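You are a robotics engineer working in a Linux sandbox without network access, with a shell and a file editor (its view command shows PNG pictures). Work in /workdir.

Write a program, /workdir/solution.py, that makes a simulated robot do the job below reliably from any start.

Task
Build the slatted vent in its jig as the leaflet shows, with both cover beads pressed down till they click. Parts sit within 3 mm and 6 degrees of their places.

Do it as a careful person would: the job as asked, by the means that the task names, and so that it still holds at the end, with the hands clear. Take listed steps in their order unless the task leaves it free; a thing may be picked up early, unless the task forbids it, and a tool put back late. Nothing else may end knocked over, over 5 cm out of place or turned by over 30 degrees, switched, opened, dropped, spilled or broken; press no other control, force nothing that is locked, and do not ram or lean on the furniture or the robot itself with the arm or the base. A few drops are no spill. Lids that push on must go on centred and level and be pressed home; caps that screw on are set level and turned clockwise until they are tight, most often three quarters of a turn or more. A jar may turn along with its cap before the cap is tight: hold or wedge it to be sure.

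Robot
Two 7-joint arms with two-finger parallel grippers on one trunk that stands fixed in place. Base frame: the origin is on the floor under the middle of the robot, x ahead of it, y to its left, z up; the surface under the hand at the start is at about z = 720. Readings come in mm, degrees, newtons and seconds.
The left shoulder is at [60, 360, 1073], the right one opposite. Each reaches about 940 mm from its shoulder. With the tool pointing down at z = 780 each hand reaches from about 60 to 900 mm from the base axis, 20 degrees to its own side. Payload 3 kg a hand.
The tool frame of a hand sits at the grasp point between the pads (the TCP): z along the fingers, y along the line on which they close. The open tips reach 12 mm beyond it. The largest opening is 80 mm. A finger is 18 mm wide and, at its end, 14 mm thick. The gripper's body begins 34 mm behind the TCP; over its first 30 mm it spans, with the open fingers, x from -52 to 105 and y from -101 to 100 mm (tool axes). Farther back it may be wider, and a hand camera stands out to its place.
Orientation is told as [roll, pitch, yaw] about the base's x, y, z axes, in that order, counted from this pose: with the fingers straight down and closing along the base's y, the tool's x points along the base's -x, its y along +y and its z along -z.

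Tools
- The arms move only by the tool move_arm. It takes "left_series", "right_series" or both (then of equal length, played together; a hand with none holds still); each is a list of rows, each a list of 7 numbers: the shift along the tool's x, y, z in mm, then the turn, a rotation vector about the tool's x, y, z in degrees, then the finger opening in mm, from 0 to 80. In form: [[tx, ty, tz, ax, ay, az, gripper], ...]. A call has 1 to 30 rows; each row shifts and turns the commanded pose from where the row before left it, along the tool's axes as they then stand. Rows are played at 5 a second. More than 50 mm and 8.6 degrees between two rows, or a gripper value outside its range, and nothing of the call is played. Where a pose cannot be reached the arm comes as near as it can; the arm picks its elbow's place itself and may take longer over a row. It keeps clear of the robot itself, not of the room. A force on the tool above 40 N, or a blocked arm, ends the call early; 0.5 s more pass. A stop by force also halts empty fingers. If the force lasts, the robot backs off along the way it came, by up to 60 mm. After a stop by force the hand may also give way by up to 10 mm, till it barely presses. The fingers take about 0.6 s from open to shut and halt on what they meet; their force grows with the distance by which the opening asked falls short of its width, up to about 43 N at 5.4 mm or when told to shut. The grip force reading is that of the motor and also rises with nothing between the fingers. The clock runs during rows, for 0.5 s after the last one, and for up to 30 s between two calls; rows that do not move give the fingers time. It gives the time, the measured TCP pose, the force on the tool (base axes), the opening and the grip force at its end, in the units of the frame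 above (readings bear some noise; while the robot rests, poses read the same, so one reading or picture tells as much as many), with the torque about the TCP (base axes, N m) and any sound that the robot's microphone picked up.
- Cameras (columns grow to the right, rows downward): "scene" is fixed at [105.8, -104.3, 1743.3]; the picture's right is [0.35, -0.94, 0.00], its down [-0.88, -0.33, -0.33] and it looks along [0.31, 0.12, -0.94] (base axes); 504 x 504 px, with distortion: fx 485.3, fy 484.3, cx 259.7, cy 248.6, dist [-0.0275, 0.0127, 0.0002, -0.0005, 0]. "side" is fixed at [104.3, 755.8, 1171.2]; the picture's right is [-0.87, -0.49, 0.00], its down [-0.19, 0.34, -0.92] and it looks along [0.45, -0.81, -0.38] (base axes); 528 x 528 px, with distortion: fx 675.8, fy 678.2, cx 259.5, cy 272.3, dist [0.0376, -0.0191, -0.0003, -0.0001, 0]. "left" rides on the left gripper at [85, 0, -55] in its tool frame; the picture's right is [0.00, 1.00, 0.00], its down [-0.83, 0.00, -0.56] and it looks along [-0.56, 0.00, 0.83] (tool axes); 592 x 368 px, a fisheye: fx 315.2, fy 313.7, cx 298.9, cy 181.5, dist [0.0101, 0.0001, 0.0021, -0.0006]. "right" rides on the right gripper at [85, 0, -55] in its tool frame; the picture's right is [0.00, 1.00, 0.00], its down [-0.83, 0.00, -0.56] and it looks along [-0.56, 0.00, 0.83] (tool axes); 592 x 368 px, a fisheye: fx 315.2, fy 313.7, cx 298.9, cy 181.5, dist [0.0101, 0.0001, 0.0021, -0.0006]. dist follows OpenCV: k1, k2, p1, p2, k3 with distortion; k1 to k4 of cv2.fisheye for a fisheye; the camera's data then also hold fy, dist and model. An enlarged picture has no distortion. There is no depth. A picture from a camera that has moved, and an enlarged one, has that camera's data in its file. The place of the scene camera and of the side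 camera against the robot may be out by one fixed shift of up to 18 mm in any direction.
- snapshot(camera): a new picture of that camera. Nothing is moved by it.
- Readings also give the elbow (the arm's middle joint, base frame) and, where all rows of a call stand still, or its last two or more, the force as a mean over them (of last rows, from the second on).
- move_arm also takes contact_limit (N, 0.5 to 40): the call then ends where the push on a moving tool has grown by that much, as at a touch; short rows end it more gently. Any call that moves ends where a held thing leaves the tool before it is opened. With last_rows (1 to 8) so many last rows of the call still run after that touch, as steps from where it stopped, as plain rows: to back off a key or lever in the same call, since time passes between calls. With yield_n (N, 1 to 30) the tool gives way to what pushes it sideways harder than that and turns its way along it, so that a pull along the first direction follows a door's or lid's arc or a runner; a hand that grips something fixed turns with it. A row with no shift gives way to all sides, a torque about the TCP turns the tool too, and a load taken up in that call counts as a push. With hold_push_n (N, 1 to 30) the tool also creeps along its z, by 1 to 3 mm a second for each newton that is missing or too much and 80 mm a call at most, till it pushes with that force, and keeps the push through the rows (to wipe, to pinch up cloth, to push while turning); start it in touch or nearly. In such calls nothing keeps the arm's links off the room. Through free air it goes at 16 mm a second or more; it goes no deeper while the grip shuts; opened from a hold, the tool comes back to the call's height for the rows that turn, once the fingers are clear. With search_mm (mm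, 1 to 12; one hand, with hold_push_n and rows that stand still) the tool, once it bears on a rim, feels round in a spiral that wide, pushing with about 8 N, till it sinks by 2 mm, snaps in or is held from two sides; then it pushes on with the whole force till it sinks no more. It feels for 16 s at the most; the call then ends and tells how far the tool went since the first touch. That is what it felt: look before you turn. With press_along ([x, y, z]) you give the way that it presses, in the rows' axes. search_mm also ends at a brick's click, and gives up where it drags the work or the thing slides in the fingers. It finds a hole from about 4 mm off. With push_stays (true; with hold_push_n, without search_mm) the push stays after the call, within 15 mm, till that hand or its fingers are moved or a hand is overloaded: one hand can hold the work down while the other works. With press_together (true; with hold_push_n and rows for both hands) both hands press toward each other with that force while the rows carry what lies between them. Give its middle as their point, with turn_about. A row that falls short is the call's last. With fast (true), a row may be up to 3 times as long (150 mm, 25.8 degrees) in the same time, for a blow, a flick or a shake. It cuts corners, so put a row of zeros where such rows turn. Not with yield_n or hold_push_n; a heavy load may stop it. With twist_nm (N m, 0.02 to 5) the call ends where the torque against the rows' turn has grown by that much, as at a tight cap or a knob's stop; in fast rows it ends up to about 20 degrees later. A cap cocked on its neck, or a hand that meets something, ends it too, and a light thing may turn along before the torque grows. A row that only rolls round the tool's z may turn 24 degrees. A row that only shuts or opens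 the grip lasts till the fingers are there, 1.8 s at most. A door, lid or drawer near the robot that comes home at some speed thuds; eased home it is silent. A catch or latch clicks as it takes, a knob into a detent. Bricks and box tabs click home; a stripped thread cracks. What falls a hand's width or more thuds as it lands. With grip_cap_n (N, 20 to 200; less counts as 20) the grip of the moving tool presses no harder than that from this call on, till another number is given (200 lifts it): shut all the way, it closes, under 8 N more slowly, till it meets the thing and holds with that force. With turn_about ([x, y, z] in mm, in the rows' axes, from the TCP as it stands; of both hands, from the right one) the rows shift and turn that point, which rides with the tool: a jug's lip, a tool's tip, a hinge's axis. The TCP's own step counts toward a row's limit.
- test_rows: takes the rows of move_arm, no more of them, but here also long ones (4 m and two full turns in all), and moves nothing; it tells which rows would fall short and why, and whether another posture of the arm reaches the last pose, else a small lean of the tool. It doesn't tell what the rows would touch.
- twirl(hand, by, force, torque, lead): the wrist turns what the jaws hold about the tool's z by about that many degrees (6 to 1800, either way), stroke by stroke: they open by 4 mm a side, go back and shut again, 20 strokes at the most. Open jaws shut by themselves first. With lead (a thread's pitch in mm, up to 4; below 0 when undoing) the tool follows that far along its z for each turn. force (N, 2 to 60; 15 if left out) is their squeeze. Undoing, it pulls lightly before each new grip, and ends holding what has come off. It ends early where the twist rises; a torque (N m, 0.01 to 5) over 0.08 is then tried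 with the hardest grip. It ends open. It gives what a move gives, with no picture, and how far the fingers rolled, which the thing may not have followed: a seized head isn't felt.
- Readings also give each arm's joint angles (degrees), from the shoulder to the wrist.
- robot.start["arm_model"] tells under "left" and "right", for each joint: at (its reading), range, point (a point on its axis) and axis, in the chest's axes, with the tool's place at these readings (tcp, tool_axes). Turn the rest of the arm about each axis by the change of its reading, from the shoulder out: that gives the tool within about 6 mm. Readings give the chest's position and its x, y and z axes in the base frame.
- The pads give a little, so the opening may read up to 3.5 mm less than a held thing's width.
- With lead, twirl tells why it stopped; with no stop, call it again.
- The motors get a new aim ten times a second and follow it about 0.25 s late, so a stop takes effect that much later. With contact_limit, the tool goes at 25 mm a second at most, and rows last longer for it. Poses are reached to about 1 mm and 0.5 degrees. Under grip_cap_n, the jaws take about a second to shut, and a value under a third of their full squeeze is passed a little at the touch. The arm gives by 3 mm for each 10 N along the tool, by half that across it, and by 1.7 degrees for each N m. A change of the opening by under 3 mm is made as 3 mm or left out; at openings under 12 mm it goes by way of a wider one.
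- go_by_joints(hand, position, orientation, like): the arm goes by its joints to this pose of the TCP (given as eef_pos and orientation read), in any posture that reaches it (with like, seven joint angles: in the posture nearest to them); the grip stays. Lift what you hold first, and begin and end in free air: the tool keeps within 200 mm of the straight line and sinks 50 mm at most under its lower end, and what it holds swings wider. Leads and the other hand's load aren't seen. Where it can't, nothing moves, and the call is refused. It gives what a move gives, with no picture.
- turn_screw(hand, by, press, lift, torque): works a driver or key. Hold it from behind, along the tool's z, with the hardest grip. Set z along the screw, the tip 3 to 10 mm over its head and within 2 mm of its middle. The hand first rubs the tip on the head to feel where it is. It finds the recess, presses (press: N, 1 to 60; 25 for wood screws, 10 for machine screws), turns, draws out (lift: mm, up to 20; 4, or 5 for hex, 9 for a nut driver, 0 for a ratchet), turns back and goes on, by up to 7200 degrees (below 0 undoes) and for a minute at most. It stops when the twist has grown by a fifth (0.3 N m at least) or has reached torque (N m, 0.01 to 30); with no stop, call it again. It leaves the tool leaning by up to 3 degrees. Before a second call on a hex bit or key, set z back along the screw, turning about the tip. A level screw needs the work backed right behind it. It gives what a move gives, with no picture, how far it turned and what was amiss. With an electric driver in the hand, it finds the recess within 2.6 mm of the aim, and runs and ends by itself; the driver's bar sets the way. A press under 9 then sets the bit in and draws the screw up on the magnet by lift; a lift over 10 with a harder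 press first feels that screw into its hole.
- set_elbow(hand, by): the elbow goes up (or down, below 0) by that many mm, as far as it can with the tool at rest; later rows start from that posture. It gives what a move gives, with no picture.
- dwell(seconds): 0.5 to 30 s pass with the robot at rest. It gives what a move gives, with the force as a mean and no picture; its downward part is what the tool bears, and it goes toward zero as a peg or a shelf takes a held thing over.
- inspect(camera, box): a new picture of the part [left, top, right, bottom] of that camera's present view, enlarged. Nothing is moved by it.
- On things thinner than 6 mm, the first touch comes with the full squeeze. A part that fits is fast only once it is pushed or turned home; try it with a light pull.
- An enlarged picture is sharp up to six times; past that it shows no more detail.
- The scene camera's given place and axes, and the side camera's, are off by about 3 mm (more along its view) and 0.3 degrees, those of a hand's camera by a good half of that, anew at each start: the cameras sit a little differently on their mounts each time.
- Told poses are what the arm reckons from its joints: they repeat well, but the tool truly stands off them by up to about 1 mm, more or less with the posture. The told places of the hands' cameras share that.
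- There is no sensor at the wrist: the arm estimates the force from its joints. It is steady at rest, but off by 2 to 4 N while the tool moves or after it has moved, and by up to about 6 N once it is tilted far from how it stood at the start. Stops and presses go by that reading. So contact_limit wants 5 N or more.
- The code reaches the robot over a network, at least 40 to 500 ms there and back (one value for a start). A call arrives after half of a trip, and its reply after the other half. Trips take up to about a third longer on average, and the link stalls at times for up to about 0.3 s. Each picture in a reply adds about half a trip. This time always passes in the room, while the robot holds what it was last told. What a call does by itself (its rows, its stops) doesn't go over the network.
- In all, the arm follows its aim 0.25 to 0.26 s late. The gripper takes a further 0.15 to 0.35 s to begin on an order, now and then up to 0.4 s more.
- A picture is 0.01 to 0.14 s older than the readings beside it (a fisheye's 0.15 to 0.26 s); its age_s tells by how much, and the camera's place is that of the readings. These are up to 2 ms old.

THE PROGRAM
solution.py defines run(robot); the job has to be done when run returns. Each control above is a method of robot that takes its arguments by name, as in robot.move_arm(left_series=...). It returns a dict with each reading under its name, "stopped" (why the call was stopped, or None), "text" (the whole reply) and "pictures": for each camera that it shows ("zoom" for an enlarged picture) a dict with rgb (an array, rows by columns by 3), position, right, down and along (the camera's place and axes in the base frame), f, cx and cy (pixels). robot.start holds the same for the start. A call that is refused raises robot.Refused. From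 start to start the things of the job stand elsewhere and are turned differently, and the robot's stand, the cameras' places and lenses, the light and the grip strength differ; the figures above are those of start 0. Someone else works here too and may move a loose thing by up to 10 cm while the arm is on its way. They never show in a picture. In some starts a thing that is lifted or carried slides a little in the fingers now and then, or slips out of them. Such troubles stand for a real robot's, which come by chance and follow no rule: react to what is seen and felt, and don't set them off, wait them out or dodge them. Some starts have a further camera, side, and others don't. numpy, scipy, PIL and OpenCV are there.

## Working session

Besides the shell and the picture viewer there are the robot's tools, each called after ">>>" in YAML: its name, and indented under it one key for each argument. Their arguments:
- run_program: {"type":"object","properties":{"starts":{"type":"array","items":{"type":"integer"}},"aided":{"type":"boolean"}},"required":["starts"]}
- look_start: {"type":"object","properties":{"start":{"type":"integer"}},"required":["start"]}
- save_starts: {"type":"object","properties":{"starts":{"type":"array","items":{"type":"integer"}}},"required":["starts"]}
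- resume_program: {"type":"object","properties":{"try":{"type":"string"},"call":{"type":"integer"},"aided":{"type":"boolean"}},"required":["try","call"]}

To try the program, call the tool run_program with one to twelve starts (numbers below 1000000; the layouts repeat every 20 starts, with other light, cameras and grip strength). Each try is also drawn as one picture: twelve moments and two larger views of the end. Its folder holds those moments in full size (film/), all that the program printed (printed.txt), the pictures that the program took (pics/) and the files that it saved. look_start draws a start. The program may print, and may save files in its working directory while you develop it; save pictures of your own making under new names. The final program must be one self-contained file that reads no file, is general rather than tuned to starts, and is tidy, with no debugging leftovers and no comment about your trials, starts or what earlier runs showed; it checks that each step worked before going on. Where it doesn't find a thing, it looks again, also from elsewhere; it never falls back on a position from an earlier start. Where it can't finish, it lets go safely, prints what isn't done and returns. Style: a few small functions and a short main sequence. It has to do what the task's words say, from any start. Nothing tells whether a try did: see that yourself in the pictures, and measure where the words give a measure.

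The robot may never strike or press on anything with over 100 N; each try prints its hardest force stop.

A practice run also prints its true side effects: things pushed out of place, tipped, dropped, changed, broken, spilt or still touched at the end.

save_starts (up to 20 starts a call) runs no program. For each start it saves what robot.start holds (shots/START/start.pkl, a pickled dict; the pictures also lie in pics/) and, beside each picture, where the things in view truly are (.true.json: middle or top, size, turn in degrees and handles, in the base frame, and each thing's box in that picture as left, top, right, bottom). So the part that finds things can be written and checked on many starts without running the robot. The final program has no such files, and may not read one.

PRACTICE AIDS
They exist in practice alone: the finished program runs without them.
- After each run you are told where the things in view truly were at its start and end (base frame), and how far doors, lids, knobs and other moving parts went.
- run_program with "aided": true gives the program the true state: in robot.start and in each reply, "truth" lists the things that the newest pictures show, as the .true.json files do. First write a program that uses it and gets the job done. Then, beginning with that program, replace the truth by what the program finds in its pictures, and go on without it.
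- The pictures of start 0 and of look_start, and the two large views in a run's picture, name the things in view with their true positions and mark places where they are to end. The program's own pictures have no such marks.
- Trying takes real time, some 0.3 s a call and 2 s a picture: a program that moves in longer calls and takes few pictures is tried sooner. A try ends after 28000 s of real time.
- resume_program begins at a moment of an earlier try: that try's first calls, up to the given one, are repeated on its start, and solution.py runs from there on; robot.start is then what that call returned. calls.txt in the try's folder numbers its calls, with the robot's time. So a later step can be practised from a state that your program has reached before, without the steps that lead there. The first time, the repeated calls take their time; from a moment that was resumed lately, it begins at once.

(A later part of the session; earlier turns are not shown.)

>>> run_program:
  starts: [202,224,243,246,251,254,258,265]
  aided: true

```text
start 202: the program ran to its end; ended at 1407 s after 773 calls; force stops 0; side effects: none; picture: runs/031_start202/film.png
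truly, at the start (base frame, mm): far vent stile middle [665.0, 157.0, 759.0], turned 90.0 degrees; dovetailed rail middle [427.0, -100.0, 755.0], turned -90.0 degrees; dovetailed rail middle [593.0, -100.0, 755.0], turned -90.0 degrees; vent slat middle [395.0, 325.0, 754.0], turned 0.0 degrees; vent slat middle [437.0, 325.0, 754.0], turned 0.0 degrees; vent slat middle [479.0, 325.0, 754.0], turned 0.0 degrees; vent slat middle [521.0, 325.0, 754.0], turned 0.0 degrees; vent slat middle [563.0, 325.0, 754.0], turned 0.0 degrees; vent slat middle [605.0, 325.0, 754.0], turned 0.0 degrees; walnut cover bead middle [490.0, -168.0, 753.0], turned 0.0 degrees; walnut cover bead middle [490.0, -215.0, 753.0], turned 0.0 degrees; near vent stile middle [375.0, 90.0, 759.0], turned -90.0 degrees; vent kit board middle [510.0, 90.0, 734.0], turned -90.0 degrees; vent leaflet middle [819.0, 135.0, 853.0], turned -93.0 degrees; folded orange t-shirt middle [520.0, 661.0, 749.0], turned -89.0 degrees; folded orange t-shirt middle [526.0, 653.0, 729.0], turned -91.0 degrees
truly, at the end (base frame, mm): far vent stile middle [537.0, 89.0, 759.0], turned -92.0 degrees; dovetailed rail middle [458.0, -17.0, 755.0], turned 88.0 degrees; dovetailed rail middle [466.0, 199.0, 755.0], turned -92.0 degrees; vent slat middle [416.0, 328.0, 755.0], turned -2.0 degrees; vent slat middle [458.0, 326.0, 755.0], turned -2.0 degrees; vent slat middle [498.0, 326.0, 754.0], turned -2.0 degrees; vent slat middle [451.0, 4.0, 769.0], turned 83.0 degrees; vent slat middle [460.0, 46.0, 756.0], turned 88.0 degrees; vent slat middle [461.0, 76.0, 756.0], turned -92.0 degrees; walnut cover bead middle [493.0, -168.0, 753.0], turned -2.0 degrees; walnut cover bead middle [491.0, -215.0, 753.0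], turned -2.0 degrees; folded orange t-shirt middle [520.0, 661.0, 749.0], turned -89.0 degrees; folded orange t-shirt middle [526.0, 653.0, 729.0], turned -91.0 degrees
DROP 0 carry 12
DROP 1 carry 6
DROP 3 topple 7
the slat still lies on its side
the fallen part is not in the fingers
DROP 5 topple 7
the fallen part is not in the fingers
the fallen part is not in the fingers
the fallen part lay too close to something to be gripped
the fallen part lay too close to something to be gripped
the fallen part lay too close to something to be gripped
the fallen part lay too close to something to be gripped
the slat does not sit in its place
a slat could not be fitted. Not fitted: slat, slat, slat, slat, cover bead, cover bead
calls 773 pics 105 sim 1406 real 1287

start 224: the program ran to its end; ended at 1039 s after 605 calls; force stops 0; side effects: none; picture: runs/031_start224/film.png
truly, at the start (base frame, mm): far vent stile middle [610.0, 40.0, 759.0], turned -90.0 degrees; dovetailed rail middle [427.0, -150.0, 755.0], turned -90.0 degrees; dovetailed rail middle [593.0, -150.0, 755.0], turned -90.0 degrees; vent slat middle [395.0, 275.0, 754.0], turned 0.0 degrees; vent slat middle [437.0, 275.0, 754.0], turned 0.0 degrees; vent slat middle [479.0, 275.0, 754.0], turned 0.0 degrees; vent slat middle [521.0, 275.0, 754.0], turned 0.0 degrees; vent slat middle [563.0, 275.0, 754.0], turned 0.0 degrees; vent slat middle [605.0, 275.0, 754.0], turned 0.0 degrees; walnut cover bead middle [490.0, -218.0, 753.0], turned 0.0 degrees; walnut cover bead middle [490.0, -265.0, 753.0], turned 0.0 degrees; vent kit board middle [510.0, 40.0, 734.0], turned -90.0 degrees; near vent stile middle [375.0, 40.0, 759.0], turned -90.0 degrees; folded orange t-shirt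 middle [520.0, 611.0, 749.0], turned -89.0 degrees; vent leaflet middle [824.0, 46.0, 853.0], turned -94.0 degrees; folded orange t-shirt middle [526.0, 603.0, 729.0], turned -91.0 degrees
truly, at the end (base frame, mm): far vent stile middle [526.0, 40.0, 759.0], turned -90.0 degrees; dovetailed rail middle [450.0, 148.0, 755.0], turned 90.0 degrees; dovetailed rail middle [450.0, -68.0, 755.0], turned 90.0 degrees; vent slat middle [449.0, 25.0, 756.0], turned 90.0 degrees; vent slat middle [449.0, 55.0, 756.0], turned -90.0 degrees; vent slat middle [449.0, 115.0, 756.0], turned 90.0 degrees; vent slat middle [449.0, 85.0, 756.0], turned 90.0 degrees; vent slat middle [450.0, -5.0, 756.0], turned 90.0 degrees; vent slat middle [449.0, -35.0, 756.0], turned 90.0 degrees; walnut cover bead middle [374.0, 40.0, 778.0], turned 90.0 degrees; walnut cover bead middle [526.0, 40.0, 778.0], turned 90.0 degrees; folded orange t-shirt middle [520.0, 611.0, 749.0], turned -89.0 degrees; folded orange t-shirt middle [526.0, 603.0, 729.0], turned -91.0 degrees
DROP 0 carry 2
DROP 1 carry 6
DROP 2 carry 2
DROP 8 carry 14
DROP 10 topple 7
The vent is built.
calls 605 pics 113 sim 1039 real 1062

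start 243: the program ran to its end; ended at 941 s after 534 calls; force stops 0; side effects: none; picture: runs/031_start243/film.png
truly, at the start (base frame, mm): far vent stile middle [710.0, -10.0, 759.0], turned -90.0 degrees; dovetailed rail middle [527.0, -200.0, 755.0], turned -90.0 degrees; dovetailed rail middle [693.0, -200.0, 755.0], turned -90.0 degrees; vent slat middle [495.0, 225.0, 754.0], turned 0.0 degrees; vent slat middle [537.0, 225.0, 754.0], turned 0.0 degrees; vent slat middle [579.0, 225.0, 754.0], turned 0.0 degrees; vent slat middle [621.0, 225.0, 754.0], turned 0.0 degrees; vent slat middle [663.0, 225.0, 754.0], turned 0.0 degrees; vent slat middle [705.0, 225.0, 754.0], turned 0.0 degrees; walnut cover bead middle [590.0, -268.0, 753.0], turned 0.0 degrees; walnut cover bead middle [590.0, -315.0, 753.0], turned 0.0 degrees; vent kit board middle [610.0, -10.0, 734.0], turned -90.0 degrees; near vent stile middle [475.0, -10.0, 759.0], turned -90.0 degrees; folded orange t-shirt middle [620.0, 561.0, 749.0], turned -89.0 degrees; folded orange t-shirt middle [626.0, 553.0, 729.0], turned -91.0 degrees; vent leaflet middle [911.0, -22.0, 853.0], turned -95.0 degrees
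truly, at the end (base frame, mm): far vent stile middle [626.0, -10.0, 759.0], turned -90.0 degrees; dovetailed rail middle [551.0, -118.0, 755.0], turned -90.0 degrees; dovetailed rail middle [551.0, 98.0, 755.0], turned -90.0 degrees; vent slat middle [551.0, 5.0, 756.0], turned 90.0 degrees; vent slat middle [549.0, 35.0, 756.0], turned 90.0 degrees; vent slat middle [551.0, 65.0, 756.0], turned 90.0 degrees; vent slat middle [550.0, -85.0, 756.0], turned 90.0 degrees; vent slat middle [550.0, -55.0, 756.0], turned 90.0 degrees; vent slat middle [550.0, -25.0, 756.0], turned 90.0 degrees; walnut cover bead middle [475.0, -10.0, 778.0], turned 90.0 degrees; walnut cover bead middle [626.0, -10.0, 778.0], turned 90.0 degrees; folded orange t-shirt middle [620.0, 561.0, 749.0], turned -89.0 degrees; folded orange t-shirt middle [626.0, 553.0, 729.0], turned -91.0 degrees
right arm stopped: stopped in row 4 (right hand): the held thing left the tool; the commanded pose is now the measured one
DROP 1 carry 6
DROP 4 carry 4
DROP 7 lift 3
DROP 10 lift 4
The vent is built.
calls 534 pics 105 sim 941 real 898

start 246: the program ran to its end; ended at 1704 s after 1098 calls; force stops 6, the hardest at 40 N; side effects: none; picture: runs/031_start246/film.png
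truly, at the start (base frame, mm): far vent stile middle [560.0, -10.0, 759.0], turned -90.0 degrees; dovetailed rail middle [336.0, -197.0, 755.0], turned -111.0 degrees; dovetailed rail middle [543.0, -200.0, 755.0], turned -90.0 degrees; vent slat middle [345.0, 225.0, 754.0], turned 0.0 degrees; vent slat middle [387.0, 225.0, 754.0], turned 0.0 degrees; vent slat middle [429.0, 225.0, 754.0], turned 0.0 degrees; vent slat middle [471.0, 225.0, 754.0], turned 0.0 degrees; vent slat middle [513.0, 225.0, 754.0], turned 0.0 degrees; vent slat middle [555.0, 225.0, 754.0], turned 0.0 degrees; walnut cover bead middle [440.0, -268.0, 753.0], turned 0.0 degrees; walnut cover bead middle [440.0, -315.0, 753.0], turned 0.0 degrees; vent leaflet middle [783.0, 79.0, 853.0], turned -94.0 degrees; vent kit board middle [460.0, -10.0, 734.0], turned -90.0 degrees; near vent stile middle [325.0, -10.0, 759.0], turned -90.0 degrees
truly, at the end (base frame, mm): far vent stile middle [475.0, -10.0, 759.0], turned -90.0 degrees; dovetailed rail middle [399.0, -118.0, 755.0], turned -90.0 degrees; dovetailed rail middle [400.0, 98.0, 755.0], turned -90.0 degrees; vent slat middle [399.0, -25.0, 756.0], turned -90.0 degrees; vent slat middle [400.0, 65.0, 756.0], turned 90.0 degrees; vent slat middle [399.0, -85.0, 756.0], turned 90.0 degrees; vent slat middle [399.0, 35.0, 756.0], turned 90.0 degrees; vent slat middle [400.0, -55.0, 756.0], turned 90.0 degrees; vent slat middle [490.0, 139.0, 747.0], turned 83.0 degrees; walnut cover bead middle [439.0, -268.0, 753.0], turned 0.0 degrees; walnut cover bead middle [439.0, -315.0, 753.0], turned 0.0 degrees; folded orange t-shirt middle [470.0, 561.0, 749.0], turned -89.0 degrees; folded orange t-shirt middle [476.0, 553.0, 729.0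], turned -91.0 degrees; orange t-shirt middle [775.0, 569.0, 763.0], its own corners (two of the hem, then the upper outer ends) [[684.0, 545.0, 723.0], [780.0, 580.0, 722.0], [687.0, 459.0, 729.0], [707.0, 626.0, 721.0]], the middle of its top edge [878.0, 537.0, 722.0], 12% lying open
DROP 0 topple 7
DROP 2 carry 9
the rail still lies on its side
DROP 3 topple 7
DROP 7 carry 5
the fallen part is not in the fingers
the fingers do not get down beside the slat
the fingers do not get down beside the slat
the fingers do not get down beside the slat
the slat is not in the fingers
the fingers do not get down beside the slat
the fingers do not get down beside the slat
the fingers do not get down beside the slat
the fingers do not get down beside the slat
a slat could not be fitted. Not fitted: slat, cover bead, cover bead
calls 1098 pics 178 sim 1704 real 1607

start 251: the program ran to its end; ended at 860 s after 560 calls; force stops 0; side effects: none; picture: runs/031_start251/film.png
truly, at the start (base frame, mm): far vent stile middle [660.0, 140.0, 759.0], turned -90.0 degrees; dovetailed rail middle [478.0, -27.0, 755.0], turned 98.0 degrees; dovetailed rail middle [483.0, -224.0, 738.0], turned -105.0 degrees; vent slat middle [445.0, 375.0, 754.0], turned 0.0 degrees; vent slat middle [487.0, 375.0, 754.0], turned 0.0 degrees; vent slat middle [529.0, 375.0, 754.0], turned 0.0 degrees; vent slat middle [571.0, 375.0, 754.0], turned 0.0 degrees; vent slat middle [613.0, 375.0, 754.0], turned 0.0 degrees; vent slat middle [655.0, 375.0, 754.0], turned 0.0 degrees; walnut cover bead middle [540.0, -118.0, 753.0], turned 0.0 degrees; walnut cover bead middle [540.0, -165.0, 753.0], turned 0.0 degrees; near vent stile middle [425.0, 140.0, 759.0], turned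 -90.0 degrees; vent kit board middle [560.0, 140.0, 734.0], turned -90.0 degrees; folded orange t-shirt middle [570.0, 711.0, 749.0], turned -89.0 degrees; folded orange t-shirt middle [576.0, 703.0, 729.0], turned -91.0 degrees; vent leaflet middle [865.0, 258.0, 853.0], turned -88.0 degrees
truly, at the end (base frame, mm): far vent stile middle [576.0, 140.0, 759.0], turned -90.0 degrees; dovetailed rail middle [501.0, 32.0, 755.0], turned -90.0 degrees; dovetailed rail middle [501.0, 248.0, 755.0], turned -90.0 degrees; vent slat middle [500.0, 185.0, 756.0], turned 90.0 degrees; vent slat middle [501.0, 155.0, 756.0], turned 90.0 degrees; vent slat middle [501.0, 125.0, 756.0], turned 90.0 degrees; vent slat middle [501.0, 95.0, 756.0], turned 90.0 degrees; vent slat middle [500.0, 215.0, 756.0], turned 90.0 degrees; vent slat middle [500.0, 65.0, 756.0], turned 90.0 degrees; walnut cover bead middle [425.0, 141.0, 778.0], turned 90.0 degrees; walnut cover bead middle [576.0, 140.0, 778.0], turned 90.0 degrees; folded orange t-shirt middle [570.0, 711.0, 749.0], turned -89.0 degrees; folded orange t-shirt middle [576.0, 703.0, 729.0], turned -91.0 degrees
DROP 0 topple 7
DROP 1 carry 3
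DROP 2 carry 7
DROP 4 carry 5
The vent is built.
calls 560 pics 102 sim 860 real 908

start 254: the program ran to its end; ended at 1079 s after 658 calls; force stops 0; side effects: none; picture: runs/031_start254/film.png
truly, at the start (base frame, mm): far vent stile middle [560.0, 90.0, 759.0], turned -90.0 degrees; dovetailed rail middle [347.0, -73.0, 755.0], turned 96.0 degrees; dovetailed rail middle [543.0, -100.0, 755.0], turned -90.0 degrees; vent slat middle [345.0, 325.0, 754.0], turned 0.0 degrees; vent slat middle [387.0, 325.0, 754.0], turned 0.0 degrees; vent slat middle [429.0, 325.0, 754.0], turned 0.0 degrees; vent slat middle [471.0, 325.0, 754.0], turned 0.0 degrees; vent slat middle [513.0, 325.0, 754.0], turned 0.0 degrees; vent slat middle [555.0, 325.0, 754.0], turned 0.0 degrees; walnut cover bead middle [440.0, -168.0, 753.0], turned 0.0 degrees; walnut cover bead middle [440.0, -215.0, 753.0], turned 0.0 degrees; vent leaflet middle [774.0, 88.0, 853.0], turned -89.0 degrees; vent kit board middle [460.0, 90.0, 734.0], turned -90.0 degrees; near vent stile middle [325.0, 90.0, 759.0], turned -90.0 degrees
truly, at the end (base frame, mm): far vent stile middle [476.0, 90.0, 759.0], turned -90.0 degrees; dovetailed rail middle [400.0, -18.0, 755.0], turned -90.0 degrees; dovetailed rail middle [400.0, 198.0, 755.0], turned -90.0 degrees; vent slat middle [400.0, 165.0, 756.0], turned -90.0 degrees; vent slat middle [399.0, 135.0, 756.0], turned -90.0 degrees; vent slat middle [399.0, 15.0, 756.0], turned 90.0 degrees; vent slat middle [400.0, 45.0, 756.0], turned 90.0 degrees; vent slat middle [399.0, 105.0, 756.0], turned -90.0 degrees; vent slat middle [399.0, 75.0, 756.0], turned 90.0 degrees; walnut cover bead middle [325.0, 90.0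, 778.0], turned 90.0 degrees; walnut cover bead middle [476.0, 90.0, 778.0], turned 90.0 degrees; folded orange t-shirt middle [470.0, 661.0, 749.0], turned -89.0 degrees; folded orange t-shirt middle [476.0, 653.0, 729.0], turned -91.0 degrees; orange t-shirt middle [774.0, 669.0, 763.0], its own corners (two of the hem, then the upper outer ends) [[684.0, 645.0, 723.0], [780.0, 680.0, 722.0], [687.0, 559.0, 729.0], [707.0, 726.0, 721.0]], the middle of its top edge [877.0, 638.0, 722.0], 12% lying open
DROP 0 lift 3
DROP 1 lift 1
DROP 2 lift 1
DROP 3 topple 7
DROP 7 carry 8
the fingers do not get down beside the slat
The vent is built.
calls 658 pics 118 sim 1078 real 1084

start 258: the program ran to its end; ended at 910 s after 577 calls; force stops 0; side effects: none; picture: runs/031_start258/film.png
truly, at the start (base frame, mm): far vent stile middle [610.0, 140.0, 759.0], turned -90.0 degrees; dovetailed rail middle [427.0, -50.0, 755.0], turned -90.0 degrees; dovetailed rail middle [593.0, -50.0, 755.0], turned -90.0 degrees; vent slat middle [395.0, 375.0, 754.0], turned 0.0 degrees; vent slat middle [437.0, 375.0, 754.0], turned 0.0 degrees; vent slat middle [479.0, 375.0, 754.0], turned 0.0 degrees; vent slat middle [521.0, 375.0, 754.0], turned 0.0 degrees; vent slat middle [563.0, 375.0, 754.0], turned 0.0 degrees; vent slat middle [605.0, 375.0, 754.0], turned 0.0 degrees; walnut cover bead middle [490.0, -118.0, 753.0], turned 0.0 degrees; walnut cover bead middle [490.0, -165.0, 753.0], turned 0.0 degrees; vent kit board middle [510.0, 140.0, 734.0], turned -90.0 degrees; near vent stile middle [375.0, 140.0, 759.0], turned -90.0 degrees; vent leaflet middle [832.0, 163.0, 853.0], turned -88.0 degrees
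truly, at the end (base frame, mm): far vent stile middle [526.0, 140.0, 759.0], turned -90.0 degrees; dovetailed rail middle [451.0, 32.0, 755.0], turned -90.0 degrees; dovetailed rail middle [451.0, 248.0, 755.0], turned -90.0 degrees; vent slat middle [395.0, 375.0, 754.0], turned 0.0 degrees; vent slat middle [451.0, 185.0, 756.0], turned 90.0 degrees; vent slat middle [450.0, 155.0, 756.0], turned 90.0 degrees; vent slat middle [451.0, 95.0, 756.0], turned -90.0 degrees; vent slat middle [451.0, 215.0, 756.0], turned 90.0 degrees; vent slat middle [450.0, 125.0, 756.0], turned 90.0 degrees; walnut cover bead middle [375.0, 140.0, 778.0], turned 90.0 degrees; walnut cover bead middle [526.0, 140.0, 778.0], turned 90.0 degrees; folded orange t-shirt middle [520.0, 711.0, 749.0], turned -89.0 degrees; folded orange t-shirt middle [526.0, 703.0, 729.0], turned -91.0 degrees
DROP 0 lift 3
DROP 4 carry 12
DROP 5 lift 2
the slat does not sit in its place
DROP 7 carry 1
DROP 10 carry 14
The vent is built.
calls 577 pics 111 sim 910 real 943

start 265: the program ran to its end; ended at 980 s after 622 calls; force stops 0; side effects: none; picture: runs/031_start265/film.png
truly, at the start (base frame, mm): far vent stile middle [710.0, -10.0, 759.0], turned -90.0 degrees; dovetailed rail middle [497.0, -217.0, 755.0], turned 95.0 degrees; dovetailed rail middle [693.0, -200.0, 755.0], turned -90.0 degrees; vent slat middle [495.0, 225.0, 754.0], turned 0.0 degrees; vent slat middle [537.0, 225.0, 754.0], turned 0.0 degrees; vent slat middle [579.0, 225.0, 754.0], turned 0.0 degrees; vent slat middle [621.0, 225.0, 754.0], turned 0.0 degrees; vent slat middle [663.0, 225.0, 754.0], turned 0.0 degrees; vent slat middle [705.0, 225.0, 754.0], turned 0.0 degrees; walnut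 cover bead middle [590.0, -268.0, 753.0], turned 0.0 degrees; walnut cover bead middle [590.0, -315.0, 753.0], turned 0.0 degrees; near vent stile middle [475.0, -10.0, 759.0], turned -90.0 degrees; vent kit board middle [610.0, -10.0, 734.0], turned -90.0 degrees
truly, at the end (base frame, mm): far vent stile middle [625.0, -10.0, 759.0], turned -90.0 degrees; dovetailed rail middle [550.0, -118.0, 755.0], turned 90.0 degrees; dovetailed rail middle [550.0, 99.0, 755.0], turned -90.0 degrees; vent slat middle [550.0, 5.0, 756.0], turned 90.0 degrees; vent slat middle [550.0, 35.0, 756.0], turned 90.0 degrees; vent slat middle [549.0, 65.0, 756.0], turned 90.0 degrees; vent slat middle [550.0, -85.0, 756.0], turned 90.0 degrees; vent slat middle [550.0, -55.0, 756.0], turned 90.0 degrees; vent slat middle [550.0, -25.0, 756.0], turned 90.0 degrees; walnut cover bead middle [474.0, -10.0, 778.0], turned 90.0 degrees; walnut cover bead middle [625.0, -10.0, 778.0], turned 90.0 degrees; folded orange t-shirt middle [620.0, 561.0, 749.0], turned -89.0 degrees; folded orange t-shirt middle [626.0, 553.0, 729.0], turned -91.0 degrees
DROP 0 carry 5
DROP 5 carry 4
DROP 6 carry 14
right arm stopped: stopped in row 5 (right hand): the held thing left the tool; the commanded pose is now the measured one
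DROP 10 carry 6
The vent is built.
calls 622 pics 113 sim 980 real 1045
```

```bash
cd /workdir; ls runs | tail -30; ls runs/031_start258; grep -n -E "SEATED|DROP|STRAY" runs/031_start258/log.txt | head -80; cat runs/031_start258/printed.txt | tail -30
```

```text
025_start309
025_start310
025_start311
026_start100
026_start103
026_start106
026_start116
026_start117
026_start118
026_start124
026_start147
027_start103
028_start200
028_start202
028_start215
028_start221
028_start224
028_start229
028_start232
028_start237
029_start229
030_start229
031_start202
031_start224
031_start243
031_start246
031_start251
031_start254
031_start258
031_start265
calls.txt
film
film.png
log.txt
pics
printed.txt
solution.py
v001_calibrate.pkl
v002_survey.pkl
v003_survey.pkl
v004_survey.pkl
v005_look_closely.pkl
v006_pick.pkl
v007_survey.pkl
v008_survey.pkl
v009_survey.pkl
v010_survey.pkl
v011_is_seated.pkl
v012_survey.pkl
v013_look_closely.pkl
v014_pick.pkl
v015_insert.pkl
v016_insert.pkl
v017_is_seated.pkl
v018_calibrate.pkl
v019_survey.pkl
v020_look_closely.pkl
v021_pick.pkl
v022_insert.pkl
v023_insert.pkl
v024_is_seated.pkl
v025_survey.pkl
v026_look_closely.pkl
v027_pick.pkl
v028_insert.pkl
v029_insert.pkl
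v030_is_seated.pkl
v031_survey.pkl
v032_look_closely.pkl
v033_pick.pkl
v034_insert.pkl
v035_insert.pkl
v036_is_seated.pkl
v037_survey.pkl
v038_look_closely.pkl
v039_pick.pkl
v040_survey.pkl
v041_survey.pkl
v042_survey.pkl
v043_survey.pkl
v044_survey.pkl
v045_survey.pkl
v046_look_closely.pkl
v047_pick.pkl
v048_insert.pkl
v049_insert.pkl
v050_is_seated.pkl
v051_survey.pkl
v052_look_closely.pkl
v053_pick.pkl
v054_survey.pkl
v055_survey.pkl
v056_survey.pkl
v057_survey.pkl
v058_is_seated.pkl
v059_is_seated.pkl
v060_survey.pkl
v061_survey.pkl
v062_survey.pkl
v063_survey.pkl
v064_is_seated.pkl
v065_is_seated.pkl
v066_survey.pkl
v067_look_closely.pkl
v068_pick.pkl
v069_insert.pkl
v070_insert.pkl
v071_is_seated.pkl
v072_survey.pkl
v073_look_closely.pkl
v074_pick.pkl
v075_survey.pkl
v076_survey.pkl
v077_survey.pkl
v078_survey.pkl
v079_survey.pkl
v080_survey.pkl
v081_look_closely.pkl
v082_pick.pkl
v083_insert.pkl
v084_insert.pkl
v085_is_seated.pkl
v086_survey.pkl
v087_look_closely.pkl
v088_pick.pkl
v089_insert.pkl
v090_insert.pkl
v091_is_seated.pkl
v092_survey.pkl
v093_look_closely.pkl
v094_pick.pkl
v095_insert.pkl
v096_insert.pkl
v097_is_seated.pkl
v098_survey.pkl
v099_look_closely.pkl
v100_pick.pkl
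v101_survey.pkl
v102_survey.pkl
v103_survey.pkl
v104_survey.pkl
v105_survey.pkl
v106_survey.pkl
v107_look_closely.pkl
v108_pick.pkl
v109_insert.pkl
v110_insert.pkl
v111_is_seated.pkl
15: 43.7 PRINT DROP 0 lift 3
22: 66.6    STRAY stile views 10 spot [610. 140. 810.] -> None  TRUTH []
26: 93.9    SEATED far stile recover 0.16 [-2.2  -0.49 -2.88  0.    0.01 -0.23]
48:134.0    SEATED far stile finish 0.84 [ 0.14  0.04 -0.05 -0.    0.17  0.02]
71:171.7    SEATED rail finish 0.89 [ 0.35  0.03 -0.15 -0.   -0.08 -0.06]
92:211.7    SEATED rail finish 0.88 [ 0.24  0.07 -0.01 -0.   -0.03 -0.17]
121:246.9    SEATED slat finish 0.74 [ 0.    0.   -0.07 -0.   -0.13 -0.04]
135:273.3 PRINT DROP 4 carry 12
142:297.4    STRAY slat views 43 spot [451.  57. 816.] -> [450.  73. 778.  89.   1.  -5.] | slat est-true [0.1 0.5 1.4] tilt 90 TRUTH [([451.0, 90.0, 776.0], 119.0, 90)]
170:396.9    SEATED slat finish 0.75 [-0.    0.   -0.38 -0.   -0.    0.  ]
183:419.2 PRINT DROP 5 lift 2
192:444.6    STRAY slat views 57 spot [562. 374. 818.] -> None  TRUTH [([563.0, 374.0, 755.0], 0.0, 1)]
196:458.9    SEATED slat recover 0.58 [-0.27  0.    2.52 -0.   -0.03 -0.  ]
200:461.1    SEATED slat finish 0.51 [ 0.56  0.    2.44 -0.    0.07  0.02]
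207:479.9    STRAY slat views 63 spot [450.  54. 825.] -> None  TRUTH [([563.0, 374.0, 755.0], 0.0, 1)]
211:495.7    SEATED slat recover 0.55 [1.15 0.   1.33 0.   0.03 0.02]
215:497.8    SEATED slat finish 0.57 [-0.37  0.    2.95 -0.   -0.02 -0.01]
242:531.5    SEATED slat finish 0.75 [ 0.    0.   -0.15 -0.   -0.09 -0.03]
255:555.4 PRINT DROP 7 carry 1
264:580.0    STRAY slat views 78 spot [441. 318. 836.] -> [438. 351. 785.   1.  -0. -81.] | slat est-true [0.5 0.4 1.5] tilt 0 TRUTH []
293:655.0    SEATED slat finish 0.76 [ 0.    0.   -0.28 -0.   -0.08 -0.02]
320:692.4    SEATED slat finish 0.74 [ 0.    0.   -0.22 -0.   -0.05 -0.01]
345:752.5    SEATED cover bead finish 0.77 [ 0.53 -1.21 -0.13 -0.    0.15  0.21]
353:783.4 PRINT DROP 10 carry 14
360:808.7    STRAY bead views 104 spot [411. 141. 800.] -> [412. 141. 782.  -5.  -0.  90.] | bead est-true [0.9 0.5 0.5] tilt 0 TRUTH []
390:905.0    SEATED cover bead finish 0.78 [-0.88  0.56  0.02  0.    0.13  0.03]
DROP 0 lift 3
DROP 4 carry 12
DROP 5 lift 2
the slat does not sit in its place
DROP 7 carry 1
DROP 10 carry 14
The vent is built.
calls 577 pics 111 sim 910 real 943
```

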